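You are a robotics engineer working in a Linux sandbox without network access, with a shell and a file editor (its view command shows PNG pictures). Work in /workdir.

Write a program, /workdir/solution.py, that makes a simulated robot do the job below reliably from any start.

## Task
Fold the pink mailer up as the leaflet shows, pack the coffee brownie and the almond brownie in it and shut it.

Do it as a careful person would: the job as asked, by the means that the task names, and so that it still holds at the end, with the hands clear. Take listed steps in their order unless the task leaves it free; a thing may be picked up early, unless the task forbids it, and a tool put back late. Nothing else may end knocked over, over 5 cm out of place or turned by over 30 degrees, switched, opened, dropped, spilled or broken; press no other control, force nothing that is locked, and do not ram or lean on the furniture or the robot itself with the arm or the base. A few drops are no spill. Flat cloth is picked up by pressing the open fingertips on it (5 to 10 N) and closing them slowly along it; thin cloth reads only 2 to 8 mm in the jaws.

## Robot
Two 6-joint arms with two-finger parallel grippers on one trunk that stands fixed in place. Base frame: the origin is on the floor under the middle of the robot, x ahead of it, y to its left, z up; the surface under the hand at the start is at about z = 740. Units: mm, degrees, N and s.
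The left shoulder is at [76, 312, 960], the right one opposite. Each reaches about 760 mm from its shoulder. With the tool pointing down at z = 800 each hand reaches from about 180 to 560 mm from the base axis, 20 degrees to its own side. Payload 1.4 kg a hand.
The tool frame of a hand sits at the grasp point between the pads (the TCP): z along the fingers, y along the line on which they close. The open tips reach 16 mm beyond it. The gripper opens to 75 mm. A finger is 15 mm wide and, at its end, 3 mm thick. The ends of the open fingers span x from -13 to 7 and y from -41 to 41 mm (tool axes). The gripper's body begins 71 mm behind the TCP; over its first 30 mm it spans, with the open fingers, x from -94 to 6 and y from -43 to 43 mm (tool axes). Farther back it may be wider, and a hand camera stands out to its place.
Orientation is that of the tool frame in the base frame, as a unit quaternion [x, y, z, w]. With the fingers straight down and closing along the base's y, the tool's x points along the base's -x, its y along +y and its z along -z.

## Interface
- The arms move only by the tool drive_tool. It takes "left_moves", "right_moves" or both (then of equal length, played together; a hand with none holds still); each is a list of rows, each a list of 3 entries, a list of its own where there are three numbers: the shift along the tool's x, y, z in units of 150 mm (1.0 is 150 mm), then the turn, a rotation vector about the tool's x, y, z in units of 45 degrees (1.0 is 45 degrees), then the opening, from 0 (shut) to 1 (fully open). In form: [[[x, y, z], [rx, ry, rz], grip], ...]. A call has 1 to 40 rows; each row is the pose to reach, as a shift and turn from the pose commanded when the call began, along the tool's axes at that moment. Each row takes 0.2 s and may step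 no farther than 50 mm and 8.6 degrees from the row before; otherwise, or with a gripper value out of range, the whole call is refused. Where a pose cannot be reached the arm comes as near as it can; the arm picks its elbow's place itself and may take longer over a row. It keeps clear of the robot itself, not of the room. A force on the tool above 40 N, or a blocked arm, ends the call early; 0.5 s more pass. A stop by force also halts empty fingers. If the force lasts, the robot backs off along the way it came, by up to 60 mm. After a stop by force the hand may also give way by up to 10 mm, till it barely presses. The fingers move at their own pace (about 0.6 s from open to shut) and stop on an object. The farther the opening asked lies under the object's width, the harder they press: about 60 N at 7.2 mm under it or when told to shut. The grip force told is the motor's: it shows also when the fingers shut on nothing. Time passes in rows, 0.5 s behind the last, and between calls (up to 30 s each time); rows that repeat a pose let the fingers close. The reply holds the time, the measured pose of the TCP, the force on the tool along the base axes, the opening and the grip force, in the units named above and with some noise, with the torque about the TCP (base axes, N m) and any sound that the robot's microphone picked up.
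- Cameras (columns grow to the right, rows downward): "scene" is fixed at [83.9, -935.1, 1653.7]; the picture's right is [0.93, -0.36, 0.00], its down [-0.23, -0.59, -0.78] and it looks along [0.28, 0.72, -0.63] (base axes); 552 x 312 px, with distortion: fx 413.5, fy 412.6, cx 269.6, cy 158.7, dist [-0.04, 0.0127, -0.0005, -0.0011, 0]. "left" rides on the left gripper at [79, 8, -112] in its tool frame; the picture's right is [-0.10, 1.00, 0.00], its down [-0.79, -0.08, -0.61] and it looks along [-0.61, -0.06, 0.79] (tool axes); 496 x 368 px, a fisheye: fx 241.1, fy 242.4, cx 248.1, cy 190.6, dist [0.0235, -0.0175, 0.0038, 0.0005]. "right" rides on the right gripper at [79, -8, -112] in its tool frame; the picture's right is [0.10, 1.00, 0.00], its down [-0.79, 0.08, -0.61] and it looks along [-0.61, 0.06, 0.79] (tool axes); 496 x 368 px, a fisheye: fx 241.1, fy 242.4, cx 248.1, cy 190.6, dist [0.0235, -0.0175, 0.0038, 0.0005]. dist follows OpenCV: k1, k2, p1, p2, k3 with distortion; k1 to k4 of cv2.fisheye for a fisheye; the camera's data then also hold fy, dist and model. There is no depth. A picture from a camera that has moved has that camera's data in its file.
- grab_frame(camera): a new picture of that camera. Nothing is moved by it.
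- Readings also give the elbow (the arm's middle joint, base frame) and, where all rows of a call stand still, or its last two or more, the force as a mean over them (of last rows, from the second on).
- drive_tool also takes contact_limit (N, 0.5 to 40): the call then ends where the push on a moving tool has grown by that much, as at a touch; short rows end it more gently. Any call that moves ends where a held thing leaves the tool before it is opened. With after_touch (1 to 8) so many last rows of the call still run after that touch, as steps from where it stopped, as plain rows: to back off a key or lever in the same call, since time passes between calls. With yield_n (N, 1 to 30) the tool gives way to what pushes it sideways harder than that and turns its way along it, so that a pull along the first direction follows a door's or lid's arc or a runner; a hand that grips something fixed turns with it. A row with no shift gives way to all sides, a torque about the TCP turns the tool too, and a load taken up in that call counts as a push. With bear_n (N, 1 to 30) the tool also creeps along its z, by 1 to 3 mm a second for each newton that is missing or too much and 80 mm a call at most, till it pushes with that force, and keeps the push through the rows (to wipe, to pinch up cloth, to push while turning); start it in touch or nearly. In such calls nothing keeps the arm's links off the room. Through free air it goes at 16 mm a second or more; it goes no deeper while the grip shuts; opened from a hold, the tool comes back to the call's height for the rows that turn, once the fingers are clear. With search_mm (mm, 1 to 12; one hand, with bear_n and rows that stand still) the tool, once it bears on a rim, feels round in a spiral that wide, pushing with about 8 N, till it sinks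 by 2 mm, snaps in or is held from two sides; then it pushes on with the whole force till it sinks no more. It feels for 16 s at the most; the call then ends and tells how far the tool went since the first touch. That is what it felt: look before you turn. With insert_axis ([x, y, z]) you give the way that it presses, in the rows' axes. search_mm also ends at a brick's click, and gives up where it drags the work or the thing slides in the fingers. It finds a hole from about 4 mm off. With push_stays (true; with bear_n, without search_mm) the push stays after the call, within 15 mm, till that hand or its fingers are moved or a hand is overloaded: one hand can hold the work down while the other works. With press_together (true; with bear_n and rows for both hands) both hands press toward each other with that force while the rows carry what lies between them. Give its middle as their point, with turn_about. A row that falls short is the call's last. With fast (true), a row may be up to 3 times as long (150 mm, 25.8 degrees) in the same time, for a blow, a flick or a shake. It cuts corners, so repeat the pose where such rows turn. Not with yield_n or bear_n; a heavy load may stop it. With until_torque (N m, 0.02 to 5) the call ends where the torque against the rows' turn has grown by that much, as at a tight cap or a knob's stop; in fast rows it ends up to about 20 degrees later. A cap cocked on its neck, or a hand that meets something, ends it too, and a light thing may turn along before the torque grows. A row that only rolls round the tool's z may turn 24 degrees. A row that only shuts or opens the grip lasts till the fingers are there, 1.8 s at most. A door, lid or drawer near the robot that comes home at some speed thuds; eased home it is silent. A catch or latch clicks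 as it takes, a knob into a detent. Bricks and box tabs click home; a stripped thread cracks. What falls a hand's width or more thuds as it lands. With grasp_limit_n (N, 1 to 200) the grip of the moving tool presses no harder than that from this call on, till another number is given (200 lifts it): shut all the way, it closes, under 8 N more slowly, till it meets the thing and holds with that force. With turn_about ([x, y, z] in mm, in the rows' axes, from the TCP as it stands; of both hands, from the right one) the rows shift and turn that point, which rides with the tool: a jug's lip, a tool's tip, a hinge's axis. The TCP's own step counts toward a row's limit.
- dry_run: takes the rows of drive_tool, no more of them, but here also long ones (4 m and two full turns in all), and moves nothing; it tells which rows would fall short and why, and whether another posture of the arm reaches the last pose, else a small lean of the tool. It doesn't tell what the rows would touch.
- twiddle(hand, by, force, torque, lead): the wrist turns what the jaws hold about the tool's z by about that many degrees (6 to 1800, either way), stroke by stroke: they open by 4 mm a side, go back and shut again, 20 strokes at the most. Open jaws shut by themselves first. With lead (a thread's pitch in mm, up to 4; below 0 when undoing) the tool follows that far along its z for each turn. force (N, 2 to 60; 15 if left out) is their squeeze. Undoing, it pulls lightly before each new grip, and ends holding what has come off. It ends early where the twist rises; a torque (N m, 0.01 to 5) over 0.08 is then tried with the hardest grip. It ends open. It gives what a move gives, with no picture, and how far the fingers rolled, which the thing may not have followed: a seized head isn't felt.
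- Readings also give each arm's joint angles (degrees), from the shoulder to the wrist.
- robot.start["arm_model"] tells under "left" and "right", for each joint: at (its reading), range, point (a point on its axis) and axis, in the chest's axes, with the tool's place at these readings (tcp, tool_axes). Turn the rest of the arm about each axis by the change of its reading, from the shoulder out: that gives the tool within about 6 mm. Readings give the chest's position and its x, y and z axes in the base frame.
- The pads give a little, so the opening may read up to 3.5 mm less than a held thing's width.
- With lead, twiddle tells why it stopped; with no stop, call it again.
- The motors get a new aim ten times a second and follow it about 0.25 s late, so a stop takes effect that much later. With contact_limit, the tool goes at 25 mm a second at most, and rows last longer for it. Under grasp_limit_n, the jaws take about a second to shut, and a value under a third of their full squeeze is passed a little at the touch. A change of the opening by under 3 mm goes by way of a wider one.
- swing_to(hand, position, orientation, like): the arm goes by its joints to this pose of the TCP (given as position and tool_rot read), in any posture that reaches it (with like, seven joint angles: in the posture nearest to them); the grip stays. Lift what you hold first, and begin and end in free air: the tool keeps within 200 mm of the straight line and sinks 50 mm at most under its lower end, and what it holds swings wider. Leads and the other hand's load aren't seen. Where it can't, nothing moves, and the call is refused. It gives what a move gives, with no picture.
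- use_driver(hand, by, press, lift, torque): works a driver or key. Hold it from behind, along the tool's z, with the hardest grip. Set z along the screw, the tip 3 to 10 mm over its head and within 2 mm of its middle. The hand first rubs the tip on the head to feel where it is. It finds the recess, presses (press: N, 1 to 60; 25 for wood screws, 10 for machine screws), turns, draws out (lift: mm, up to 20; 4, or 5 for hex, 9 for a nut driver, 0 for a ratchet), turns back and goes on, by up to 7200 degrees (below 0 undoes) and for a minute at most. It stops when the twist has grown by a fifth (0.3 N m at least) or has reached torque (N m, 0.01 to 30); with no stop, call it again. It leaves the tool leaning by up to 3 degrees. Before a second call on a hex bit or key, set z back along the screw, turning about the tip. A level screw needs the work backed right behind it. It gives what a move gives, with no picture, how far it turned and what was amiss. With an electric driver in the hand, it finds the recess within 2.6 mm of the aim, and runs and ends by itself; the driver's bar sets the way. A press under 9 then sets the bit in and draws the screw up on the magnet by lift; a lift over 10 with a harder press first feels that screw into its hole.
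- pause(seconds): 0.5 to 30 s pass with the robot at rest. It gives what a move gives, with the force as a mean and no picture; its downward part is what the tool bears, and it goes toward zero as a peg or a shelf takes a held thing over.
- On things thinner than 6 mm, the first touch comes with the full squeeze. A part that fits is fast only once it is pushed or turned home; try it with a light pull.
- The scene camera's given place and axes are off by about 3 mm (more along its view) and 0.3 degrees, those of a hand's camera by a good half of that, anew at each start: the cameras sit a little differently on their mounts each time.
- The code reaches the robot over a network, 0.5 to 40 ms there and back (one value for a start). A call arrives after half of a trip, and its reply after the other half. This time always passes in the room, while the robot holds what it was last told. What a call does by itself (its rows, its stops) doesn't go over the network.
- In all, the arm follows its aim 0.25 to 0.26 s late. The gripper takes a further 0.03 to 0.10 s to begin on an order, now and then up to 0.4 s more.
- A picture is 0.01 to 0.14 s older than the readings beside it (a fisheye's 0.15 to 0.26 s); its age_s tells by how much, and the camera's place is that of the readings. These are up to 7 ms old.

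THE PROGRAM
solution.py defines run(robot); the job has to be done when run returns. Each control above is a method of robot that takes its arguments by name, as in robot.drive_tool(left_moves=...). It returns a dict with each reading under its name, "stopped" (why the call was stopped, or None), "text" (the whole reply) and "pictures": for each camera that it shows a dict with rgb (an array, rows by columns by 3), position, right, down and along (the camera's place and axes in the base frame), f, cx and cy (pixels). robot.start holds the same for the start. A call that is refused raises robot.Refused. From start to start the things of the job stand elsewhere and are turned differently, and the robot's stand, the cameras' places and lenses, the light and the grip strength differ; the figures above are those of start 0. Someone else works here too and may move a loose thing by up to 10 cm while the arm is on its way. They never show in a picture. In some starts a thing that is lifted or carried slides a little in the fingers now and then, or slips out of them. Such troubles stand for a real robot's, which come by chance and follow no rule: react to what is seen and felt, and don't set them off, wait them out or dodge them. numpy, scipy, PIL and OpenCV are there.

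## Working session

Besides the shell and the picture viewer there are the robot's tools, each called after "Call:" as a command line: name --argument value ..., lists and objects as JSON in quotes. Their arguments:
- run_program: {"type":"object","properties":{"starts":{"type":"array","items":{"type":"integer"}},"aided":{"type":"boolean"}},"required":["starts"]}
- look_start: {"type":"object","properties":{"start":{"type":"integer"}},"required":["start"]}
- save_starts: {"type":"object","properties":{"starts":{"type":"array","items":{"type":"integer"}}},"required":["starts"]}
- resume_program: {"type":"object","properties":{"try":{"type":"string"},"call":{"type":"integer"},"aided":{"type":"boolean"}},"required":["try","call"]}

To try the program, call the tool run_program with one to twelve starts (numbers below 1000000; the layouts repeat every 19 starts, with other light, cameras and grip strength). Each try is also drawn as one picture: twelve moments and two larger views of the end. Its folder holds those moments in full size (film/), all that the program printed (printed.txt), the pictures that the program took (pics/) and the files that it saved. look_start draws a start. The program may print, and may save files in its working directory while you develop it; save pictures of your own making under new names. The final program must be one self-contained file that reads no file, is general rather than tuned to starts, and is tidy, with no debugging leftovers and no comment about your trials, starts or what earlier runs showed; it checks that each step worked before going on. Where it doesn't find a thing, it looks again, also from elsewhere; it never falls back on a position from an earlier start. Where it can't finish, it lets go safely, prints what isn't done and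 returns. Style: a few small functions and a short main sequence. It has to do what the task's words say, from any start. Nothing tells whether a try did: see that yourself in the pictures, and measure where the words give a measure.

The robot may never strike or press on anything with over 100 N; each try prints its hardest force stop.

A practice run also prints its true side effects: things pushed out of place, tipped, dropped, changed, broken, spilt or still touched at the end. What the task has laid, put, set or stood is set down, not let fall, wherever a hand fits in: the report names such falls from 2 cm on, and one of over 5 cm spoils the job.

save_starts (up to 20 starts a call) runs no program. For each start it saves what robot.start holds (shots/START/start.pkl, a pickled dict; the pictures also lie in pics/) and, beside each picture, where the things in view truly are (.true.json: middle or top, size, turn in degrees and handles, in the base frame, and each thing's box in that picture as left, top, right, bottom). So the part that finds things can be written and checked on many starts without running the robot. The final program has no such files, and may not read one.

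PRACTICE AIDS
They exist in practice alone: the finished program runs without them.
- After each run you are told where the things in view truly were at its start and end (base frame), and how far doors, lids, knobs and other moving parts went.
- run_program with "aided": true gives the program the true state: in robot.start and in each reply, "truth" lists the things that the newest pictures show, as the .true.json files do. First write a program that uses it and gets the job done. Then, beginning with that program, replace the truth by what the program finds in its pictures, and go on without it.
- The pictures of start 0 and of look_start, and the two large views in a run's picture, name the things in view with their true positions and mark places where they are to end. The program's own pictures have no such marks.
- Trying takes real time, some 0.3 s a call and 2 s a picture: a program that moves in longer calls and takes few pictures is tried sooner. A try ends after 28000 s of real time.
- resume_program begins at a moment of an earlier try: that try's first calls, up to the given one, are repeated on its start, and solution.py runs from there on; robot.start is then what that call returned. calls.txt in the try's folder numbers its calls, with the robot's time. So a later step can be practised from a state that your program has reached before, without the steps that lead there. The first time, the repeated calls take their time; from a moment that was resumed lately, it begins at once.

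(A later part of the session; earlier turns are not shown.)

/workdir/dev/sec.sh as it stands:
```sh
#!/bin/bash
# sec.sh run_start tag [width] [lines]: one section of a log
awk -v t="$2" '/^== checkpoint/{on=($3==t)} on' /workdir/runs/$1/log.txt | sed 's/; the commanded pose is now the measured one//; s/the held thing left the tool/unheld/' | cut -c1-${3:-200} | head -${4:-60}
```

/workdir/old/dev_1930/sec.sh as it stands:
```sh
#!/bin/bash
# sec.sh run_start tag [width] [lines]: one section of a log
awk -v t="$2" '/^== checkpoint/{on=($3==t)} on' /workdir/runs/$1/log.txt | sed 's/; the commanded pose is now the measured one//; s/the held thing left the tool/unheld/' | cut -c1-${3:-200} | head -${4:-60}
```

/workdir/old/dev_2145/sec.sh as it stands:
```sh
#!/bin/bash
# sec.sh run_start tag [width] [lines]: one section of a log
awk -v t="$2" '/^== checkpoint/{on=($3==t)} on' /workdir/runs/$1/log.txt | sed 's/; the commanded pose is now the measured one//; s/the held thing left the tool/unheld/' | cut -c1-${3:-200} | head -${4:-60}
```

```bash
cd /workdir/dev; cat p7_fold.py
```

```text
# ---------------------------------------------------------------- folding

def spring(angle, rest, stiffness):
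    """The torque that a crease takes at this angle when it last came to rest at that one."""
    return stiffness * np.clip(angle - rest, 0, 0.44 * angle + 6)


def table(x, *rows):
    """Interpolates rows of numbers by their first column."""
    first, *others = np.transpose(rows)
    return [np.interp(x, first, column) for column in others]


def loosen_side(hands, arm):
    span = Span(hands, arm, (INNER, -14), -X, -90, 62, 15)
    span.lift(45)
    span.drop(22)


def loosen_back(hands, arm):
    span = Span(hands, arm, (118, 63), -Y, 0, 58)
    span.lift(58)
    span.drop(22, 64)


def loosen_front(hands, arm):
    span = Span(hands, arm, (60, -END), Y, 0, 60, 22)
    span.lift(41)
    span.drop(22)


def push_back(hands, arm, top, holder):
    """Sweeps the back wall up to this angle from the side."""
    def at(angle):
        r, u, lean = table(angle, (4, 80, 100, 60), (8, 75, 90, 62), (20, 68, 86, 70), (32, 60, 82, 75), (60, 50, 78, 76),
                           (100, 52, 74, 72), (120, 54, 72, 60), (140, 54, 70, 52))
        return leaning([u, END + r * cos(angle), r * sin(angle)], lean, -5, -90)

    def add(path, angle, rest, more=0):
        force = more + (spring(angle, rest, 4.4) + 30 * cos(angle) * (angle > rest)) / 55
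        path.to(at(angle), push=(Z * cos(angle) - Y * sin(angle)) * force, pace=8)

    rest = hands.angles["back"]
    first = max(4, rest - 16)
    entry = pose(X * 90) @ at(first)
    hands.place(hands.path(arm, CORNER).jaws(0).swing(pose([20, 0, 70]) @ entry).to(entry, pace=15))
    hold(hands, hands.other(arm), *holder)
    path = hands.path(arm, CORNER).to(at(first), pace=12)
    for angle in np.linspace(first, top, 12):
        add(path, angle, rest + 5)
    add(path, top, rest + 5, 5 * (top > 120))
    hands.play(path.wait(3))
    report(hands, 'back top', 'scene')
    path, rest = hands.path(arm, CORNER), 0.56 * top - 3
    for angle in np.linspace(top, rest - 18, 7):
        add(path, angle, rest)
    hands.play(path.to(push=[0, 0, 0]).by(X * 110, pace=15).by([20, 0, 70]))
    hands.play(lift_off(hands, hands.other(arm), 60))
    report(hands, 'back free', 'scene')


def start_back(hands, arm):
    push_back(hands, arm, 88, ((15, -28), 25, -5, 52))


def finish_back(hands, arm):
    push_back(hands, arm, 140, ((0, -100), 45, -22, 30))


def at_front(angle):
    """The pose of the near fingertip on the outside of the front wall."""
    r, tilt, lean = table(angle, (0, 59, 22, 12), (16, 54, 25, 12), (30, 52, 27, 12), (50, 50, 26, 17), (70, 48, 18, 22),
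                          (90, 48, 10, 27), (115, 49, 8, 32), (140, 50, 8, 32))
    return spot([68, -END - r * cos(angle), r * sin(angle)], (lean, -tilt), 0)


def push_front(hands, arm):
    """Gets the near finger's pad under the front wall's edge and sweeps the wall up."""
    def add(path, angle, rest, more=0):
        path.to(at_front(angle), push=(Z * cos(angle) + Y * sin(angle)) * (more + spring(angle, rest, 4.4) / 55), pace=8)

    tip, entry = CHISEL, pose(-Y * 16) @ at_front(4)
    hands.place(hands.path(arm, tip).jaws(40).swing(pose([0, 30, 100]) @ entry).to(pose(Z * 40) @ entry).to(pose(Z * 16) @ entry, pace=12), within=3)
    hands.place(hands.path(arm, tip).to(entry, pace=4))
    hold(hands, hands.other(arm), (12, 28), 40, 0, 24)
    path = hands.path(arm, tip)
    for angle in np.linspace(4, 140, 12):
        add(path, angle, hands.angles["front"], *table(angle, (4, 0), (16, 1.3), (45, 1.8), (70, 0.6), (90, 0)))
    add(path, 140, hands.angles["front"], 5)
    hands.play(path.wait(3))
    report(hands, 'front top', 'scene')
    path = hands.path(arm, tip)
    for angle in np.linspace(140, 66, 6):
        add(path, angle, 76)
    hands.play(path.by(Z * 40, pace=15).by([60, 0, 50]))
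    hands.play(lift_off(hands, hands.other(arm), 80))
    report(hands, 'front free', 'scene')


def fold_ear(hands, arm, wall):
    """Bends the ear of the front or back wall well past square."""
    end, ear, upright = ENDS[wall], (wall + " ear", 1), hands.angles[wall] > 86
    reach, high, rest = (37, 38, 75) if upright else (44, 20, 0)
    keys = ([(0, -35, 42), (60, -5, 42), (160, 0, 42)] if wall == "front" else
            [(30, -10, 54), (90, -42, 52), (160, -68, 46)] if upright else [(30, -3, 42), (90, -40, 42), (160, -68, 42)])

    def add(path, angle, rest):
        panel = folded(ear, {wall: hands.angles[wall], ear: angle})
        yaw, lean = table(angle, *keys)
        return path.to(leaning(np.maximum(apply(panel, [EAR + reach, end * (END + high), -5]), [0, -200, 8]), lean, yaw, -90),
                       push=panel[:3, 2] * spring(angle, rest, 1.44) / (reach + 2), pace=10)

    sweep = np.linspace(0.7 * rest - 32, 160, 10)
    first = add(hands.path(arm), sweep[0], rest).T
    hands.place(hands.path(arm).jaws(0).swing(pose([70, 0, 60]) @ first).to(pose([45, 0, 10]) @ first), within=3)
    path = hands.path(arm).to(first, pace=12)
    for angle in sweep:
        add(path, angle, rest)
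    hands.play(path.wait(2))
    report(hands, wall + ' ear top', 'scene')
    if np.linalg.norm(arm.lag) > 25:
        raise Bumped("the fingertip missed the ear")
    path = hands.path(arm)
    for angle in range(140, 59, -20):
        add(path, angle, 82)
    hands.play(path.by([60, 0, 30], pace=20))
    report(hands, wall + ' ear free', 'scene')


def fold_ears(hands, arm):
    hold(hands, hands.other(arm), (140, -12), 15, 0, 55)
    fold_ear(hands, arm, "back")
    fold_ear(hands, arm, "front")
    hands.play(lift_off(hands, hands.other(arm), 90))


def sideways(p, lean, pitch=20):
    """A pose with the jaws closing across a side wall, pitched away from the lid."""
    return pose(p, turn(Y * lean) @ turn(X * pitch) @ leaning(p, 0, -90)[:3, :3])


def square_walls(hands, arm):
    """Stands the front and back walls upright by bearing on their ears; the other hand keeps them so."""
    def path(wall):
        return hands.path(arms[wall], SLOPE + Y * (31 if wall == "back" else 10))

    def at(wall, share):
        ear, first = (wall + " ear", 1), hands.angles[wall]
        panel = folded(ear, {wall: first + share * (94 - first), ear: np.clip(hands.angles[ear[0], arms[wall].side], 70, 98)})
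        return leaning(apply(panel, [EAR + 30, ENDS[wall] * 121.4, 0]), 42, 0, 180)

    holder = hands.other(arm)
    arms = {"front": arm, "back": holder}
    hands.place(*[path(wall).jaws(62 * (wall == "back")).swing(pose([50, -20, 60]) @ at(wall, 0)).to(pose(Z * 20) @ at(wall, 0), pace=15)
                  for wall in arms], within=2.5)
    hands.play(*[path(wall).to(at(wall, 0), pace=4).to(push=-Z * 6).wait(1) for wall in arms])
    report(hands, 'landed', 'scene')
    paths = {"front": path("front"), "back": path("back").wait(3)}
    for wall in arms:
        for share in np.linspace(0, 1, 8)[1:]:
            paths[wall].to(at(wall, share), push=[0, -1.5 * ENDS[wall], -6 - 5 * share], pace=7)
    hands.play(*[path.wait(2) for path in paths.values()])
    report(hands, 'squared', 'scene')
    hands.play(hands.path(holder, SLOPE).to(push=-Z * 20).wait(2))
    hands.play(lift_off(hands, arm, 30).by([70, 0, 20]), hands.path(holder, SLOPE).wait(4).jaws(48, 3))
    report(hands, 'pressed', 'scene')


def lean_lid(hands, arm):
    """Tips the lid back as far as it stays by itself, so that a rising side clears the wing."""
    def at(angle):
        return leaning(apply(folded("lid", {"back": 90, "lid": angle}), [55, LID - 25, 2]), 50, -60, -90)

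    path = hands.path(arm).jaws(0).swing(pose([110, -30, -20]) @ at(16)).to(at(16))
    hands.play(path.to(at(0), pace=10).to(at(-17), push=Y * 0.8, pace=7).wait(2))
    report(hands, 'lid leant', 'scene')
    hands.play(hands.path(arm).to(at(4), push=[0, 0, 0], pace=12).by([130, -20, 0]))


ROLL = ((7, 18, 24, 0, 62, 20, 0.4, -0.8), (20, 27, 24, 0, 68, 22, 0.7, -1), (35, 43, 27, 14, 75, 27, 0.9, -0.6),
        (48, 55, 31, 56, 76, 32, 0.9, 0), (66, 76, 30, 56, 72, 37, 1.6, 0.4), (76, 90, 30, 50, 58, 46, 2, 1),
        (84, 104, 30, 45, 44, 50, 2.4, 1.6), (89, 120, 30, 39, 31, 50, 2.6, 2.4), (90, 136, 32, 32, 22, 49, 2.6, 2.5),
        (90, 152, 36, 24, 14, 48, 2.4, 2.5), (90, 168, 40, 17, 6, 48, 2, 2.5))


def roll_side(hands, arm):
    """Scoops a side up by its inner wall and pinches it over the ears. False if it caught on the way up.

    The other hand holds lightly at first, so that the ears can ride up on the outer wall.
    """
    def add(path, outer, bend, reach, gap, lean, pitch, inward, down):
        angles = {("outer", 1): outer, ("rim", 1): bend / 2, ("inner", 1): bend / 2}
        touch = apply(folded(("inner", 1), angles), [INNER + reach, 24, -2])
        return path.jaws(gap).to(sideways(touch, lean, pitch) @ pose(-Y * gap / 2), push=[-inward, 0, -down], pace=16)

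    def follow(path, keys):
        return reduce(lambda path, key: add(path, *key), keys, path)

    hands.place(hands.path(arm, PAD).jaws(0).swing(sideways([270, 24, 80], 60)).to(sideways([255, 24, 30], 60)), within=3)
    hands.place(hands.path(arm, PAD).to(sideways([245, 24, 6], 60), pace=6))
    path, holder = follow(hands.path(arm, PAD).to(sideways([216, 24, 6], 60), pace=10), ROLL[:5]), onward(hands, hands.other(arm))
    firm = holder.push
    holder.to(push=-Z * 9).wait(len(path.rows) - len(holder.rows) - 2).to(push=firm)
    hands.play(add(path, *ROLL[5]).wait(1), holder, grasp_limit_n=35)
    report(hands, 'half rolled', 'scene')
    if (arm.felt() @ path.frame[:3, :3])[0] < -7:
        hands.play(follow(hands.path(arm, PAD), ROLL[4::-1]).to(push=[0, 0, 0]).by(X * 70, pace=15).by(Z * 60))
        report(hands, 'backed off', 'scene')
        return False
    hands.play(follow(hands.path(arm, PAD), ROLL[6:]).wait(1))
    report(hands, 'rolled', 'scene')
    return True


def on_rim(lean=0):
    """The pose of the gripper's heel on the rim of a side that stands between its jaws."""
    return sideways([95.5, -42, 66], lean, 48)


def press_rim(hands, arm, gap, force, lean=0):
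    """The jaws hold a side together while the gripper's body bears on its rim."""
    path = hands.path(arm, HEEL).to(on_rim(lean), push=-Z * min(force, 14), pace=8)
    hands.play(path.jaws(gap, 2).to(push=-Z * force).wait(3))
    report(hands, f'rim {gap} {force} {lean}', 'scene')


def take_side(hands, arm, force):
    """Holds the box by a side that is home."""
    above = pose(Z * 70) @ on_rim()
    hands.place(hands.path(arm, HEEL).jaws(36).swing(pose([10, 0, 40]) @ above).to(above), within=2.5)
    hands.play(hands.path(arm, HEEL).by(-Z * 64, pace=10).by(-Z * 6, pace=3).jaws(12, 3), grasp_limit_n=35)
    press_rim(hands, arm, 8, force)


def lock_side(hands, arm, holder):
    """Presses a rolled side home, with the jaws firm and light by turns, till its tabs are heard to click."""
    with suppress(Bumped):
        hands.play(hands.path(arm, HEEL).jaws(16).to(on_rim(), push=-Z * 10, pace=8).wait(3))
    with suppress(Bumped):
        press_rim(hands, arm, 7, 14)
    if "click" not in hands.heard and (arm.lag[2] < -22 or arm.lag[2] > -1 and arm.gap < 8.5):
        raise Bumped("the side is not between the jaws")
    if holder:
        with suppress(Bumped):
            press_rim(hands, arm, 10.2, 25, -2)
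        hands.play(hands.path(holder, SLOPE).to(push=[0, 0, 0], rows=10).by(Z * 14, pace=3).by([50, 0, 50]))
    for lean, force in ((-3, 27), (-6, 28), (-3, 29), (-6, 30), (0, 28), (-4, 29.5), (-9, 30)) * 3:
        with suppress(Bumped):
            press_rim(hands, arm, 7, 14, lean)
            if "click" in hands.heard:
                return
            press_rim(hands, arm, 10.2, force, lean)
    raise Bumped("the side's tabs did not click")


def let_go(hands, *arms):
    hands.play(*[hands.path(arm, HEEL).jaws(34, 3).to(push=[0, 0, 0]).by([0, -20, 90], pace=20) for arm in arms])
    report(hands, 'free', 'scene')


def carry_back(hands):
    """Takes a box that has strayed by a side that is home, and moves it to its station."""
    for slack in (1.6, 1.6, 2):
        if at_station(hands, slack):
            return
        arm = max((arm for arm in hands.both if ("outer", arm.side) in hands.locked), key=lambda arm: hands.path(arm, HEEL).room(on_rim()))
        try:
            take_side(hands, arm, 3)
            hands.box = lying(hands.station[0], 0, hands.station[1])
            hands.play(hands.path(arm, HEEL).to(on_rim(), pace=5).wait(2))
            report(hands, 'carried', 'scene')
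            let_go(hands, arm)
        except Bumped:
            withdraw(hands)
        locate(hands)
```

```bash
cd /workdir/dev; grep -n "^== \|fit " ../runs/053_start24/log.txt | cut -c1-170 | sed -n 1,45p; for s in 19 20 21 23 24 25 26 28 30 31 33 35; do echo "== $s"; ./sec.sh 053_start$s raise_sides 400 200 | grep -E "squared|lid leant|back ear top|half rolled|rolled" | head -5 | sed 's/| l tip[^|]*//' | cut -c1-100 | tr '\n' ' ' | sed 's/#[0-9]* //g; s/  */ /g'; echo; done
```

```text
1:== checkpoint calibrate call 0 t=0.0
2:#5 fit 0.97 0.1s true(449,18,162) err(-0.4,6.2,0.0) 
6:#78 fit 0.97 0.1s true(449,18,162) err(-0.4,6.2,0.0) 
9:== checkpoint clear_table call 78 t=150.6
22:#121 fit 0.96 0.1s true(448,12,162) err(-0.1,1.3,1.0) 
23:== checkpoint begin_back call 121 t=242.7
28:#133 fit 0.97 0.1s true(456,10,-179) err(-1.2,1.5,0.0) 
33:#145 fit 0.97 0.1s true(457,7,-162) err(-1.5,-0.4,0.1) 
42:#161 fit 0.97 0.1s true(458,7,-146) err(-2.7,-0.4,0.1) 
48:#174 fit 0.97 0.2s true(410,4,-108) err(-2.7,1.1,0.3) 
51:#184 fit 0.98 0.2s true(403,0,-100) err(-3.1,1.0,0.0) 
55:#195 fit 0.98 0.1s true(401,-2,-97) err(-0.6,1.4,0.2) 
56:#198 fit 0.97 0.1s true(403,4,-97) err(5.9,1.2,0.0) 
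60:#273 fit 0.97 0.1s true(403,4,-97) err(5.9,1.2,0.0) 
63:#279 fit 0.98 0.1s true(404,-2,-97) err(-0.6,1.9,-0.1) 
67:#294 fit 0.98 0.2s true(407,-4,-96) err(-0.8,1.4,-0.2) 
70:#308 fit 0.97 0.3s true(407,-4,-96) err(-1.7,0.3,-0.0) 
71:== checkpoint raise_back call 308 t=591.0
73:#325 fit 0.97 0.4s true(325,5,-142) err(2.0,-0.3,-0.1) B=52[56] Lid=1[-6]
74:#330 fit 0.98 0.2s true(325,5,-142) err(2.4,-1.9,-0.1) B=52[56] Lid=1[-5]
75:== checkpoint raise_front call 330 t=631.8
88:#353 fit 0.98 0.3s true(438,-4,-93) err(-0.0,0.8,-0.2) 
92:#365 fit 0.98 0.2s true(438,-3,-93) err(-1.0,0.8,-0.2) Li=14[10]
97:#378 fit 0.98 0.3s true(439,-1,-93) err(-0.9,1.1,-0.3) Li=16
101:#392 fit 0.97 0.2s true(439,-1,-93) err(-0.5,0.8,-0.3) Ri=14[8] Li=17[8]
106:#406 fit 0.97 0.3s true(439,-3,-93) err(-0.2,0.2,-0.5) Ri=15[10] Li=17[9]
111:#422 fit 0.98 0.2s true(440,-3,-93) err(-1.0,0.4,-0.5) Ri=15 Li=17[9]
115:#437 fit 0.98 0.3s true(440,-4,-93) err(-1.7,0.4,-0.5) Ri=16[10] Li=17[10]
119:#452 fit 0.96 0.2s true(440,-3,-93) err(-1.0,0.6,0.0) Ri=16[11] Li=17[10]
123:#467 fit 0.97 0.2s true(439,-3,-93) err(-2.5,-0.5,-0.3) Ri=16[11] Li=17[10]
126:#486 fit 0.95 0.3s true(445,-5,-89) err(0.1,-1.5,0.0) Ri=16 Li=17[10]
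127:== checkpoint turn_ears call 486 t=981.8
132:#504 fit 0.96 0.3s true(445,-5,-89) err(-0.3,-0.5,-1.0) Ri=16 Lfe=26[85] Lbe=80[90] Li=17[11]
134:#519 fit 0.98 0.5s true(449,3,-89) err(-3.7,0.9,-0.3) Ri=16 Lfe=19[86] Lbe=80[90] Li=18
140:#534 fit 0.97 0.2s true(439,-2,-89) err(-1.5,0.5,-0.2) Ri=16 Lfe=19[87] Lbe=79[90] Li=18[14]
145:#551 fit 0.96 0.4s true(439,-2,-89) err(-1.5,0.5,-0.2) Rfe=85 Rbe=83 Ri=16 Lfe=19[87] Lbe=79[88] Li=18[14]
146:== checkpoint raise_sides call 551 t=1121.5
156:#577 fit 0.94 0.7s true(418,32,-99) err(0.3,1.6,-0.4) Rfe=84 Rbe=83 Ro=51 Rr=3[14] Ri=32[14] Lfe=25[87] Lbe=80[87] Li=18[14]
164:#595 fit 0.98 0.7s true(467,122,-100) err(-0.2,-1.2,0.3) F=52[59] B=47 Rfe=84 Rbe=82 Rr=1[16] Ri=27[14] Lfe=25[87] Lbe=80[87]
170:#609 fit 0.98 0.5s true(443,21,-93) err(-0.0,0.7,0.4) Rfe=84 Rbe=82[87] Ro=11 Rr=1[7] Ri=27[14] Lfe=25[87] Lbe=80[87] Li=18
175:#621 fit 0.98 0.4s true(434,7,-92) err(0.5,-0.1,-0.3) Rfe=84 Rbe=82[87] Ro=11 Rr=1[7] Ri=27[12] Lfe=25[87] Lbe=80[88] Li=18
185:#656 fit 0.97 1.0s true(430,33,-94) err(1.7,-0.7,0.5) Rfe=84 Rbe=83[87] Ro=50[54] Rr=5[10] Ri=32[18] Lfe=23[87] Lbe=80[87] Li=18
193:#673 fit 0.98 0.6s true(444,73,-95) err(0.0,-1.6,0.1) F=51[88] Lid=-0[7] Rfe=84 Rbe=82[90] Ro=32 Rr=5[36] Ri=48[26] Lfe=23[87] Lbe=80[89]
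199:#689 fit 0.97 0.5s true(439,24,-92) err(0.7,-0.5,0.2) Rfe=84 Rbe=82[90] Ro=12[16] Rr=4[22] Ri=47[22] Lfe=23[87] Lbe=80[89] Li=18[15]
207:#704 fit 0.97 0.5s true(435,5,-92) err(1.7,0.6,0.3) Rfe=84 Rbe=82[90] Ro=11[8] Rr=4[22] Ri=47[22] Lfe=23[89] Lbe=80[88] Li=18[15]
== 19
squared: | r tip(98,-28,60) off(1,0,3) F(-2,2,-13) g0 lid leant: | r tip(53,81,153) off(-2,-6,-3) F(0,2,-1) g0 back ear top: | r tip(58,52,46) off(-4,7,8) F(0,1,0) g0 half rolled: | r tip(93,29,68) off(-1,5,12) F(-4,2,-4) g50 rolled: | r tip(88,40,43) off(-2,16,18) F(-3,1,-7) g16 
== 20
squared: | r tip(98,-29,61) off(1,-2,3) F(-2,3,-14) g0 lid leant: | r tip(53,85,156) off(-2,-3,0) F(0,2,-1) g0 back ear top: | r tip(57,52,48) off(-4,8,10) F(-1,2,-1) g0 half rolled: | r tip(92,30,71) off(-4,6,16) F(-3,1,-4) g50 rolled: | r tip(84,49,53) off(-5,25,28) F(-4,1,-9) g17 
== 21
squared: | r tip(96,-33,61) off(0,-5,4) F(-2,4,-14) g0 lid leant: | r tip(53,85,156) off(-2,-3,1) F(0,2,-1) g0 back ear top: | r tip(58,51,45) off(-5,5,7) F(0,2,0) g0 half rolled: | r tip(93,31,68) off(-4,5,13) F(-3,1,-4) g50 rolled: | r tip(85,42,47) off(-5,18,22) F(-4,2,-9) g18 
== 23
squared: | r tip(98,-25,61) off(2,4,4) F(-2,2,-13) g0 lid leant: | r tip(53,82,156) off(-2,-5,0) F(-1,4,-2) g0 back ear top: | r tip(58,53,47) off(-5,7,8) F(1,0,1) g0 half rolled: | r tip(93,27,67) off(-2,4,14) F(-4,2,-4) g50 rolled: | r tip(87,41,46) off(-3,17,20) F(-4,2,-8) g17 
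== 24
squared: | r tip(98,-23,59) off(2,6,2) F(-1,1,-11) g0 lid leant: | r tip(53,82,153) off(-2,-6,-4) F(0,3,0) g0 back ear top: | r tip(60,59,54) off(-2,14,16) F(-1,1,-1) g0 half rolled: | r tip(91,29,69) off(-4,6,16) F(-2,1,-3) g51 rolled: | r tip(68,70,82) off(-22,46,56) F(-2,-2,-10) g17 
== 25
squared: | r tip(98,-30,62) off(1,-2,5) F(-2,3,-15) g0 lid leant: | r tip(52,84,159) off(-3,-4,4) F(-1,3,-2) g0 back ear top: | r tip(55,54,53) off(-6,9,15) F(-2,4,-4) g0 half rolled: | r tip(93,30,69) off(-1,6,14) F(-4,1,-4) g50 rolled: | r tip(88,42,50) off(-1,18,24) F(-5,4,-12) g17 
== 26
squared: | r tip(96,-28,62) off(0,1,5) F(-2,2,-14) g0 lid leant: | r tip(52,79,152) off(-3,-9,-4) F(-1,3,-1) g0 back ear top: | r tip(58,52,48) off(-4,7,9) F(-1,3,-1) g0 half rolled: | r tip(93,32,69) off(-2,9,15) F(-3,1,-4) g50 rolled: | r tip(89,42,47) off(0,17,21) F(-4,3,-10) g18 
== 28
squared: | r tip(98,-27,58) off(2,2,1) F(-1,2,-12) g0 lid leant: | r tip(51,79,153) off(-4,-9,-3) F(-1,4,-1) g0 back ear top: | r tip(60,52,48) off(-2,7,10) F(-2,3,-2) g0 half rolled: | r tip(91,29,69) off(-4,6,15) F(-2,1,-3) g50 rolled: | r tip(87,37,40) off(-3,13,15) F(-3,0,-5) g17 
== 30
squared: | r tip(96,-30,61) off(1,-1,3) F(-2,3,-13) g0 lid leant: | r tip(50,83,157) off(-5,-4,1) F(0,2,-1) g0 back ear top: | r tip(58,55,51) off(-5,8,11) F(0,1,0) g0 half rolled: | r tip(93,30,68) off(-4,5,13) F(-2,0,-3) g50 rolled: | r tip(88,40,42) off(-1,16,16) F(-3,-1,-5) g16 
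== 31
squared: | r tip(98,-30,59) off(2,-2,2) F(-2,3,-13) g0 lid leant: | r tip(53,85,155) off(-2,-2,0) F(0,1,0) g0 back ear top: | r tip(57,55,53) off(-5,10,15) F(-1,3,-2) g0 half rolled: | r tip(91,27,70) off(-3,4,15) F(-4,2,-5) g50 rolled: | r tip(85,46,49) off(-5,22,25) F(-3,1,-8) g17 
== 33
squared: | r tip(99,-32,58) off(3,-3,1) F(-3,3,-14) g0 lid leant: | r tip(54,85,158) off(-1,-2,1) F(-1,2,-1) g0 back ear top: | r tip(59,53,43) off(-5,6,5) F(2,-2,3) g0 half rolled: | r tip(93,28,68) off(-4,3,14) F(-3,2,-4) g50 rolled: | r tip(88,40,47) off(-2,16,21) F(-4,2,-9) g18 
== 35
squared: | r tip(98,-25,59) off(3,4,3) F(-2,2,-13) g0 lid leant: | r tip(52,81,154) off(-3,-6,-2) F(-1,3,-1) g0 back ear top: | r tip(60,51,43) off(-2,6,6) F(0,1,1) g0 half rolled: | r tip(91,26,68) off(-3,3,14) F(-3,2,-4) g51 rolled: | r tip(86,41,45) off(-4,17,20) F(-3,1,-7) g18 
```

```bash
cd /workdir/dev; sed -n 23,146p ../runs/053_start24/log.txt | grep -v "slid " | sed 's/; the commanded pose is now the measured one//' | cut -c1-230
```

```text
== checkpoint begin_back call 121 t=242.7
#133 fit 0.97 0.1s true(456,10,-179) err(-1.2,1.5,0.0) 
#145 fit 0.97 0.1s true(457,7,-162) err(-1.5,-0.4,0.1) 
#161 fit 0.97 0.1s true(458,7,-146) err(-2.7,-0.4,0.1) 
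#174 fit 0.97 0.2s true(410,4,-108) err(-2.7,1.1,0.3) 
#184 fit 0.98 0.2s true(403,0,-100) err(-3.1,1.0,0.0) 
#195 fit 0.98 0.1s true(401,-2,-97) err(-0.6,1.4,0.2) 
#198 fit 0.97 0.1s true(403,4,-97) err(5.9,1.2,0.0) 
#198 almond true (383,-439,750,-180,0) err [-2.5  9.  -5.5] mark 0.21
#198 coffee true (383,451,750,-179,0) err [ 1.5  2.  -1. ] mark 0.21
   . 491/511; l 0; 453/488; l 4; 482/508; l 6; 358/381; l 7; 457/499; l 8; 289/315; l 16; 422/447; l 19; 321/341; l 20; 346/378; l 23; 128/151; 426/476; r 3; 437/469; r 6; 60/77; 434/504; r 12; 272/303; r 18; 456/484; r 20; 344/36
#273 fit 0.97 0.1s true(403,4,-97) err(5.9,1.2,0.0) 
#273 almond true (383,-439,750,-180,0) err [-3.5  9.  -5.5] mark 0.21
#273 coffee true (383,451,750,-179,0) err [-0.5  2.  -1. ] mark 0.22
#279 fit 0.98 0.1s true(404,-2,-97) err(-0.6,1.9,-0.1) 
#285 squeezed:  | r tip(114,55,-1) off(-4,-3,-3) F(1,0,-17) g59
#286 roll 58: box=403,4,-97,0 cof=384,452,750,-179 | r tip(115,60,0) off(-4,-5,-1) F(1,4,-15) g55
#289 opened:  | r tip(117,47,78) off(-1,4,-1) F(0,-1,1) g64
#294 fit 0.98 0.2s true(407,-4,-96) err(-0.8,1.4,-0.2) 
#301 back top: box=406,2,-96,0 | l tip(-17,-29,1) off(-2,-1,-1) F(0,0,-17) g52 | r tip(80,62,53) off(5,0,3) F(-4,-3,-1) g0
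#303 back free:  | l tip(-13,-25,62) off(2,4,3) F(0,0,-1) g52 | r tip(211,116,102) off(0,1,4) F(0,0,-1) g0
#308 fit 0.97 0.3s true(407,-4,-96) err(-1.7,0.3,-0.0) 
== checkpoint raise_back call 308 t=591.0
  #318 STOPPED stopped in row 30 (left hand): the force on the tool passed its limit at 40 N (the readings are from after the @ push_back:20<finish_back:1<bend:5
#325 fit 0.97 0.4s true(325,5,-142) err(2.0,-0.3,-0.1) B=52[56] Lid=1[-6]
#330 fit 0.98 0.2s true(325,5,-142) err(2.4,-1.9,-0.1) B=52[56] Lid=1[-5]
== checkpoint raise_front call 330 t=631.8
#353 fit 0.98 0.3s true(438,-4,-93) err(-0.0,0.8,-0.2) 
#356 squeezed:  | l tip(-167,-15,1) off(-2,-1,0) F(0,0,-18) g59
#357 roll 45: box=438,2,-93,0 | l tip(-168,-14,0) off(2,0,-1) F(0,0,-15) g57
#360 opened:  | l tip(-152,-26,76) off(-3,1,-2) F(1,0,1) g72
#365 fit 0.98 0.2s true(438,-3,-93) err(-1.0,0.8,-0.2) Li=14[10]
#368 squeezed:  | l tip(-166,-15,0) off(-1,-1,-1) F(0,0,-18) g58
  #369 STOPPED stopped in row 21 (left hand): the held thing left the tool @ lift:6<loosen_side:2<bend:5
#370 roll 45: Li=14 box=438,3,-93,0 | l tip(-168,-16,-1) off(3,-3,-2) F(-1,0,-15) g55
#373 opened:  | l tip(-149,-24,78) off(-1,3,1) F(0,0,0) g72
#378 fit 0.98 0.3s true(439,-1,-93) err(-0.9,1.1,-0.3) Li=16
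#383 squeezed:  | r tip(165,-12,0) off(1,1,-3) F(0,-1,-16) g57
#384 roll 45: Li=16 box=438,5,-93,0 | r tip(167,-10,0) off(-5,4,-1) F(1,0,-15) g57
#387 opened:  | r tip(146,-24,81) off(-3,3,3) F(0,0,-1) g72
#392 fit 0.97 0.2s true(439,-1,-93) err(-0.5,0.8,-0.3) Ri=14[8] Li=17[8]
#396 squeezed:  | r tip(165,-16,0) off(0,-2,-1) F(0,0,-18) g58
  #397 STOPPED stopped in row 19 (right hand): the held thing left the tool @ lift:6<loosen_side:2<bend:5
#398 roll 45: Ri=14 box=439,5,-93,0 | r tip(168,-14,-2) off(-2,1,-2) F(0,0,-15) g55
#401 opened:  | r tip(146,-23,79) off(-4,4,2) F(0,0,0) g72
#406 fit 0.97 0.3s true(439,-3,-93) err(-0.2,0.2,-0.5) Ri=15[10] Li=17[9]
#412 squeezed:  | r tip(163,-18,0) off(-1,-5,-3) F(1,0,-17) g58
  #413 STOPPED stopped in row 18 (right hand): the held thing left the tool @ lift:6<loosen_side:2<bend:5
#414 roll 45: box=438,3,-93,0 | r tip(166,-17,-1) off(-3,-3,-2) F(1,1,-15) g55
#417 opened:  | r tip(142,-25,83) off(-8,2,5) F(1,1,-2) g72
#422 fit 0.98 0.2s true(440,-3,-93) err(-1.0,0.4,-0.5) Ri=15 Li=17[9]
#428 squeezed:  | r tip(56,-67,-1) off(-4,-10,-2) F(1,2,-19) g61
#429 roll 41: box=439,3,-93,0 | r tip(53,-65,-2) off(-6,-1,-2) F(1,0,-16) g54
#432 opened:  | r tip(72,-40,83) off(-5,4,7) F(0,0,-3) g72
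#437 fit 0.98 0.3s true(440,-4,-93) err(-1.7,0.4,-0.5) Ri=16[10] Li=17[10]
#443 squeezed:  | r tip(59,-67,-1) off(-1,-9,-2) F(0,2,-19) g61
#444 roll 41: Ri=16 box=439,2,-93,0 | r tip(57,-65,1) off(-2,0,0) F(0,0,-17) g58
#447 opened:  | r tip(72,-41,78) off(-5,2,3) F(1,0,-1) g72
#452 fit 0.96 0.2s true(440,-3,-93) err(-1.0,0.6,0.0) Ri=16[11] Li=17[10]
#458 squeezed:  | r tip(56,-65,0) off(-3,-8,-3) F(1,1,-18) g58
#459 roll 41: box=439,3,-93,0 | r tip(55,-63,0) off(-5,2,0) F(1,0,-16) g55
#462 opened:  | r tip(73,-42,76) off(-4,1,1) F(1,0,0) g72
#467 fit 0.97 0.2s true(439,-3,-93) err(-2.5,-0.5,-0.3) Ri=16[11] Li=17[10]
#479 front top: box=438,3,-93,0 | l tip(-13,28,0) off(-1,-1,-3) F(0,0,-16) g24 | r tip(67,-59,16) off(-1,-34,-16) F(2,9,-4) g41
#481 front free:  | l tip(-8,36,87) off(4,8,6) F(0,-1,-1) g24 | r tip(125,-83,134) off(-3,-2,1) F(0,1,-1) g40
#486 fit 0.95 0.3s true(445,-5,-89) err(0.1,-1.5,0.0) Ri=16 Li=17[10]
== checkpoint turn_ears call 486 t=981.8
#493 back ear top: box=444,1,-89,0 | l tip(-52,60,29) off(3,-2,1) F(1,3,-3) g0 | r tip(135,-16,0) off(-5,-4,-3) F(1,0,-16) g55
#494 back ear free:  | l tip(-179,53,66) off(0,2,-2) F(-1,-1,1) g0
#497 front ear top:  | l tip(-52,-59,18) off(3,-15,-2) F(-1,0,1) g0
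#498 front ear free:  | l tip(-179,-25,50) off(0,3,-2) F(-1,-1,1) g0
#504 fit 0.96 0.3s true(445,-5,-89) err(-0.3,-0.5,-1.0) Ri=16 Lfe=26[85] Lbe=80[90] Li=17[11]
  #512 STOPPED stopped in row 8 (right hand): the force on the tool passed its limit at 40 N (the readings are from after the @ fold_ear:19<fold_ears:2<bend:5
#519 fit 0.98 0.5s true(449,3,-89) err(-3.7,0.9,-0.3) Ri=16 Lfe=19[86] Lbe=80[90] Li=18
#534 fit 0.97 0.2s true(439,-2,-89) err(-1.5,0.5,-0.2) Ri=16 Lfe=19[87] Lbe=79[90] Li=18[14]
#539 back ear top: Lfe=19 Lbe=79 Li=18 box=438,4,-89,0 | l tip(-140,-14,0) off(0,-2,-1) F(0,0,-17) g55 | r tip(56,66,30) off(-1,1,0) F(0,1,-1) g0
#540 back ear free:  | r tip(181,58,73) off(1,5,6) F(-1,0,-2) g0
#544 front ear top:  | r tip(59,-65,26) off(2,-7,-3) F(-1,-1,-1) g0
#545 front ear free:  | r tip(180,-48,68) off(0,1,2) F(-1,0,-1) g0
#551 fit 0.96 0.4s true(439,-2,-89) err(-1.5,0.5,-0.2) Rfe=85 Rbe=83 Ri=16 Lfe=19[87] Lbe=79[88] Li=18[14]
== checkpoint raise_sides call 551 t=1121.5
```

```bash
cd /workdir/dev; cat p6_moves.py p6z_look.py; sed -n '/^def fit_mailer/,$p' p5_see.py
```

```text
# ---------------------------------------------------------------- moves

PAD, CORNER, TOE, SLOPE, CHISEL, HEEL = np.array([(-2.0, 0, 16), (4, 0, 16), (-8, 0, 16), (-41, 0, -26), (4, 20, 16), (6, 0, -71)])
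ENDS = {"front": -1, "back": 1}


def leaning(p, lean, towards=0, roll=0):
    """A fingertip's pose: the hand leans towards a heading, and so does its camera unless the hand is rolled."""
    return pose(p, turn(Z * towards) @ turn(Y * lean) @ turn(Z * roll) @ np.diag([1.0, -1, -1]))


def hold(hands, arm, p, lean, towards, gap=45, force=17, level=1.5):
    """Presses the card down under both fingertips; the push stays."""
    down = leaning((*p, level), lean, towards)
    above = pose(-down[:3, 2] * 40 + Z * 70) @ down
    hands.place(hands.path(arm, CORNER).jaws(gap).swing(above).to(pose(Z * 25) @ down).to(pose(Z * 8) @ down, pace=9))
    hands.play(hands.path(arm, CORNER).to(down, pace=1.5).to(push=-Z * force).wait(1))


def onward(hands, arm):
    """A path for the same point of the tool as the last one."""
    return hands.path(arm, arm.point * [1, arm.side, 1])


def lift_off(hands, arm, up=90):
    return onward(hands, arm).to(push=[0, 0, 0]).by(Z * up)


def withdraw(hands, first=None):
    """Lets go, and draws the hands that are low back along their fingers and up. One may go first, and opens wide if it grips."""
    for arm in sorted(hands.both, key=lambda arm: arm is not first):
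        path = Path(arm).jaws(arm.gap + (60 if arm is first and arm.gap > 5 else 14), 3).to(push=[0, 0, 0])
        if arm.place[2, 3] < TABLE + 215:
            with suppress(Bumped):
                hands.play(path.by(-path.T[:3, 2] * 60, pace=15).by(Z * 50))


class Span:
    """A pinch that lifts a flat flap: one fingertip stands in its crease, the other takes its edge, and the hand rolls."""

    def __init__(self, hands, arm, crease, inward, camera, width, lean=0):
        self.hands, self.arm, self.inward, self.width = hands, arm, inward, width
        self.start = spot((*crease, 0), lean * np.array([cos(camera), sin(camera)]), camera)
        self.x = 4 if lean else -2

    def path(self, gap):
        return self.hands.path(self.arm, [self.x, np.sign(self.start[:3, 1] @ self.inward) * gap / 2, 16])

    def at(self, roll, inside, up):
        return pose(self.start[:3, 3] + self.inward * inside + Z * up, turn(np.cross(Z, self.inward) * roll) @ self.start[:3, :3])

    def lift(self, top):
        hands, width, inside = self.hands, self.width, (72 - self.width) / 2 - 1.5
        hands.place(self.path(72).jaws(72).swing(self.at(-2, inside, 76)).to(self.at(-2, inside, 6)))
        hands.play(self.path(72).to(self.at(-2, inside, 1), pace=1.2).to(push=-Z * 9).wait(1))
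        hands.play(self.path(72).jaws(width + 1, 3).to(push=-Z * 18).jaws(width - 6, 4), grasp_limit_n=20)
        report(hands, 'squeezed')
        hands.play(self.path(width).to(self.at(top, -1.5, 1), push=-Z * 11 / sin(top), pace=6).wait(1))
        report(hands, f'roll {top}', self.arm.name)

    def drop(self, roll, gap=72):
        hands = self.hands
        hands.play(self.path(self.width).to(self.at(roll, -1.5, 1), pace=6).wait(1))
        hands.play(self.path(gap).jaws(gap, 3))
        path = self.path(gap).to(push=[0, 0, 0])
        hands.play(path.by(-path.T[:3, 2] * 45, pace=12).by(Z * 40))
        report(hands, 'opened', self.arm.name)


# ---------------------------------------------------------------- looking and sliding

SURVEY = leaning([150, -15, 215], 33)
SHUT_JAWS = np.array([(4, 0, 21), (4, 42, -60), (4, -42, -60)])
GRIPPER = np.array([(x, y * half, z) for x, half, z in ((0, 12, 20), (10, 48, -70), (-98, 48, -55), (0, 45, -230), (-98, 45, -230)) for y in (-1, 1)])
VIEWS = [SURVEY, spot([60, 0, 150]), spot([150, 20, 110], (27, 0), -25), leaning([190, 30, 110], 50, 0, -90),
         spot([40, -50, 110], (0, -31)), spot([-30, 60, 100], (17, -11), -105), spot([90, 100, 110], (6, -6), 10),
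         leaning([150, 0, 130], 35, 0, 170), spot([120, -30, 100], (-11, 6), -63)]


def over_mailer(hands, low=(340, -50), high=(435, 50)):
    """A frame at the mailer, square to the robot and within easy reach."""
    return pose([*np.clip(hands.box[:2, 3], low, high), 0]) @ ROBOT


def park(hands, *arms):
    hands.play(*[Path(arm).swing(leaning([340, 360, 220], 15)).jaws(0, 2) for arm in arms])


def stand_aside(hands, *arms):
    hands.play(*[Path(arm).swing(spot([510, -10, 240], camera=160)).jaws(0, 2) for arm in arms])


def see_table(hands):
    """Finds the flat blank, the leaflet and the brownies."""
    stand_aside(hands, *hands.both)
    for arm in (None, None, *hands.both):
        if arm:
            park(hands, arm)
        camera = hands.look(arm)
        box = find_blank(camera)
        if box is not None:
            hands.box = fit_mailer([camera], box, hands.angles)[0]
            hands.far = find_leaflet(camera, hands.box)
            hands.brownies = {name: find_brownie(camera, name, [450, 0], 620, hands.far) for name in ("almond", "coffee")}
            return
    raise NotDone("the mailer was not found")


def calibrate(hands):
    """Learns the errors of both arms' readings from how their cameras see the flat blank."""
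    see_table(hands)
    for _ in range(3):
        box = hands.box
        for arm in hands.both:
            arm.sights, arm.error = [], arm.error * 0
            frame = over_mailer(hands, (340, -30 - 40 * arm.side), (400, 30 - 40 * arm.side))
            for view in [view for view in VIEWS if Path(arm, frame).room(view) > 2]:
                hands.play(Path(arm, frame).swing(view).wait(1))
                camera = hands.look(arm)
                fit = fit_blank(camera, inv(camera.pose) @ box)
                if fit:
                    arm.calibrate(box @ inv(fit[0]), fit[1])
            hands.play(Path(arm, frame).swing(SURVEY))
            stand_aside(hands, arm)
        see_table(hands)
        moved = apart(box, hands.box)
        if np.linalg.norm(moved * [1, 1, 0, 0, 0, 3]) < 5 and min(len(arm.sights) for arm in hands.both) >= 3:
            return
    raise NotDone("the hands' cameras did not get a steady view of the blank")


def survey(hands, arms):
    """Pictures of the mailer from these arms, with the hands blanked out."""
    with suppress(Bumped):
        hands.play(*[Path(arm, over_mailer(hands)).swing(SURVEY).jaws(0, 3) for arm in arms])
    cameras = [hands.look(arm) for arm in arms]
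    for arm, camera in zip(arms, cameras):
        for points in [apply(arm.place, SHUT_JAWS)] + [apply(other.place, GRIPPER) for other in hands.both if other not in arms]:
            cv2.fillConvexPoly(camera.card, cv2.convexHull(np.int32(camera.project(points))), 0)
    return cameras


def locate(hands, expected=None):
    """Looks at the mailer from both sides and measures its pose and its angles, above all those that should have changed."""
    angles, unsure = {**hands.angles, **(expected or {})}, [name for name, angle in (expected or {}).items() if angle > 0]
    for least in (0.93, 0.9, 0.85):
        frame, cameras = over_mailer(hands), survey(hands, hands.both)
        found = [fit_mailer(cameras, hands.box, angles, unsure, hands.locked)]
        if found[0][2] < least:
            bent = [name for name in LARGE if angles[name] > 10]
            found += [fit_mailer(cameras, hands.box @ pose([u, v, 0], turn(Z * yaw)), angles, bent, hands.locked)
                      for u, v in ((0, 0), (70, 0), (-35, 60), (-35, -60)) for yaw in (-40, 0, 40)]
        hands.box, hands.angles, fit, _ = max(found, key=lambda result: result[3])
        if fit > least and np.linalg.norm(apart(frame, over_mailer(hands))[:2]) < 60:
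            return
        angles, unsure = hands.angles, [name for name in LARGE if fit < least]
    raise NotDone("the mailer was lost from sight")


def glance(hands, arm):
    """Measures the mailer's pose anew with one hand's camera, and by the side wall that is in the other hand's jaws."""
    box, _, fit, _ = fit_mailer(survey(hands, [arm]), hands.box, hands.angles, locked=hands.locked)
    box = box if fit > 0.9 else hands.box
    held = apply(inv(box) @ hands.other(arm).place, TIP)
    hands.box = box @ pose(X * (held[0] + 95.3 * arm.side))


def reaching(arm, p):
    """A fingertip on a point of the base frame: the hand leans outward, away from the trunk, and far off towards its shoulder."""
    home = (arm.base[:2, 3] - p[:2])[::-1] * [-arm.side, 1]
    far = np.interp(np.linalg.norm(home), (420, 710), (0, 1))
    lean = unit(home) * 52 * far + [18 * (1 - far), np.clip((300 - p[0]) / 4, 0, 20)]
    return spot(apply(inv(ROBOT), p) * [arm.side, 1, 1], lean, 0)


def slide(hands, trails, force=5):
    """Presses a fingertip on the first point of each arm's trail and draws what is under it along, pulling harder while it lags."""
    def ends(step):
        return [step(Path(arm), reaching(arm, trail[0])) for arm, trail in trails.items()]

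    hands.place(*ends(lambda path, T: path.jaws(0).swing(pose([20, 0, 90]) @ T).to(pose(Z * 25) @ T).to(pose(Z * 8) @ T, pace=9)), within=3)
    hands.play(*ends(lambda path, T: path.to(T, pace=1.5).to(push=-Z * force).wait(1)))
    count, more = len(next(iter(trails.values()))), dict.fromkeys(trails, 0)
    for first in range(1, count + 20, 4):
        paths = [Path(arm) for arm in trails]
        for path in paths:
            for i in np.unique(np.minimum(range(first, first + 4), count - 1)):
                before, T = (reaching(path.arm, p) for p in trails[path.arm][i - 1:i + 1])
                step = (T - before)[:3, 3]
                path.to(T, push=more[path.arm] + force * (0.5 * step / (np.linalg.norm(step) + 0.2) - Z))
        hands.play(*[path.wait(1) for path in paths])
        for path in paths:
            more[path.arm] += 0.8 * (path.arm.felt() - path.arm.push) @ path.frame[:3, :3] * [1, 1, 0]
        report(hands, f'slid {first}/{count}')
        if first + 4 >= count and max(np.linalg.norm((path.T - path.local(path.arm.place))[:2, 3]) for path in paths) < 3:
            break
    paths = [Path(arm) for arm in trails]
    hands.play(*[path.to(path.local(path.arm.place), push=-Z * force).to(push=[0, 0, 0]).by([20, 0, 90]) for path in paths])


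def far_end(hands, box):
    """The least x of the leaning leaflet's foot that leaves room for the mailer at this pose."""
    return (np.vstack(shape(box, hands.angles)) - Z * TABLE).dot([1, 0, -0.5]).max()


def at_station(hands, slack):
    off = apart(hands.box, lying(hands.station[0], 0, hands.station[1]))
    return (abs(off[[0, 1, 5]]) < slack * np.array([10, 20, 4.5])).all()


def bring(hands):
    """Slides and turns the mailer to its station straight ahead, stroke by stroke and clear of the leaflet."""
    x, yaw = hands.station
    for slack in [1.4] + [1] * 8:
        if at_station(hands, slack):
            return
        miss = wrap(yaw - heading(hands.box[:, 0]))
        stroke = miss / np.ceil(abs(miss) / 62 + 1e-6)
        goal = lying(x if stroke == miss else max(x, hands.box[0, 3] - 20), 0, heading(hands.box[:, 0]) + stroke)
        count = int((np.linalg.norm(apart(hands.box, goal)[:2]) + 2 * abs(stroke)) / 9) + 3
        poses = [between(hands.box, goal, share) for share in np.linspace(0, 1, count)]
        limit = max(hands.far - 8, far_end(hands, hands.box))
        poses = [pose(-X * max(0, far_end(hands, T) - limit)) @ T for T in poses]
        across = hands.box[:3, :3].T @ turn(Z * -stroke / 2) @ Y * (128 if hands.angles["back"] > 30 else 112)
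        try:
            slide(hands, {arm: [apply(T, Z * CARD - across * arm.side) for T in poses] for arm in hands.both})
            hands.box = poses[-1]
        except Bumped:
            withdraw(hands)
        locate(hands)
    raise NotDone("the mailer could not be slid into place")


def fit_mailer(cameras, box, angles, unsure=(), locked=()):
    """The mailer's pose and angles whose silhouettes cover the most pink; the share of pink in them, and its area.

    Angles that are neither flat nor locked are refined; those that are unsure are tried over their whole range.
    """
    names = [name for name in PANELS if (angles[name] or name in unsure) and name not in locked]
    first = np.array([*box[:2, 3], heading(box[:, 0]), *[angles[name] for name in names]], float)
    moves = dict(zip(["x", "y", "yaw", *names], np.diag([1, 1, 0.5] + [1.5] * len(names))))
    if "back" in moves and "lid" in moves:
        moves["slant"] = moves["back"] - moves["lid"]

    def masks(x):
        borders = shape(lying(*x[:3]), {**angles, **dict(zip(names, x[3:]))})
        return [silhouette(camera, borders, apply(lying(*x[:3]), CONTENTS * ("front" in locked))) for camera in cameras]

    def rate(x):
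        covered = sum(cv2.mean(camera.card, mask)[0] * cv2.countNonZero(mask) for camera, mask in zip(cameras, masks(x)))
        return covered - 3 * np.abs(x - first)[3:].sum() - 1000 * np.maximum(-8 - x[3:], 0).sum()

    x = first
    for _ in range(2):
        x = climb(rate, x, list(moves.values())[:3], (16, 4))
        for name in [name for name in names if name in unsure]:
            x = max([x] + [x + moves[name] / 1.5 * (angle - x[3 + names.index(name)]) for angle in range(0, 121, 6)], key=rate)
    x = climb(rate, x, moves.values(), (4, 2, 1, 0.5))
    inside = np.concatenate([camera.card[mask > 0] for camera, mask in zip(cameras, masks(x))])
    return lying(*x[:3]), {**angles, **dict(zip(names, x[3:]))}, inside.sum() / max(abs(inside).sum(), 2000), inside.sum()


def find_edges(camera, points, outward, reach):
    """Where the pink ends, near these points of the camera's frame: pixels, and which were found."""
    px = camera.pixels(points)
    normal = camera.pixels(points + outward) - px
    normal /= np.linalg.norm(normal, axis=1)[:, None] + 1e-9
    d = np.arange(-reach - 3, reach + 3.01, 0.5)
    line = px[:, None] + d[None, :, None] * normal[:, None]
    pink, lit = sample(camera.pink, line), sample(camera.lit, line)
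    fall = (pink[:, 4:-8] - pink[:, 8:-4]) * (np.minimum(lit[:, :-12], lit[:, 12:]) > 0.5)
    k, i = fall[:, 1:-1].argmax(1) + 1, np.arange(len(px))
    a, b, c = fall[i, k - 1], fall[i, k], fall[i, k + 1]
    shift = d[6:-6][k] + 0.25 * np.clip((a - c) / (a - 2 * b + c - 1e-9), -2, 2)
    return px + shift[:, None] * normal, b > 0.12


def fit_blank(camera, seen):
    """The flat blank's pose in the camera's frame and its covariance; None where too few edges agree."""
    def covered(x):
        spots = apply(nudge(x) @ seen, OUTLINE - 8 * OUTWARD)
        return sample(camera.card, camera.pixels(spots)[:, None]).sum() - 0.1 * (x[3:] ** 2).sum()

    seen = nudge(climb(covered, np.zeros(6), np.diag([3, 3, 0, 1, 1, 1]), (4, 2, 1))) @ seen
    along = np.cross(Z, OUTWARD)
    for reach in (20, 14, 8, 4, 3):
        points = apply(seen, OUTLINE)
        tangent = camera.pixels(points + along @ seen[:3, :3].T) - camera.pixels(points)
        target, found = find_edges(camera, points, OUTWARD @ seen[:3, :3].T, reach)
        normal = (tangent[:, ::-1] * [1, -1] / (np.linalg.norm(tangent, axis=1)[:, None] + 1e-9))[found]
        for _ in range(5):
            miss, J = slopes(lambda x: ((camera.pixels(apply(nudge(x) @ seen, OUTLINE[found])) - target[found]) * normal).sum(1), np.zeros(6))
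            weight = 1 / (1 + (miss / (0.3 + reach / 8)) ** 2)
            firm = (J.T * weight) @ J + np.diag([1, 1, 1, 10, 10, 10]) * (0.3 if reach > 10 else 1e-3)
            seen = nudge(-np.linalg.solve(firm, (J.T * weight) @ miss)) @ seen
    note(f'{(abs(miss) < 0.8).sum()}/{found.sum()}')
    if (abs(miss) < 0.8).sum() < max(200, 0.7 * found.sum()):
        return None
    return seen, 8 * np.linalg.inv(firm) + np.diag([0.4, 0.4, 0.4, 0.1, 0.1, 0.1]) ** 2
```

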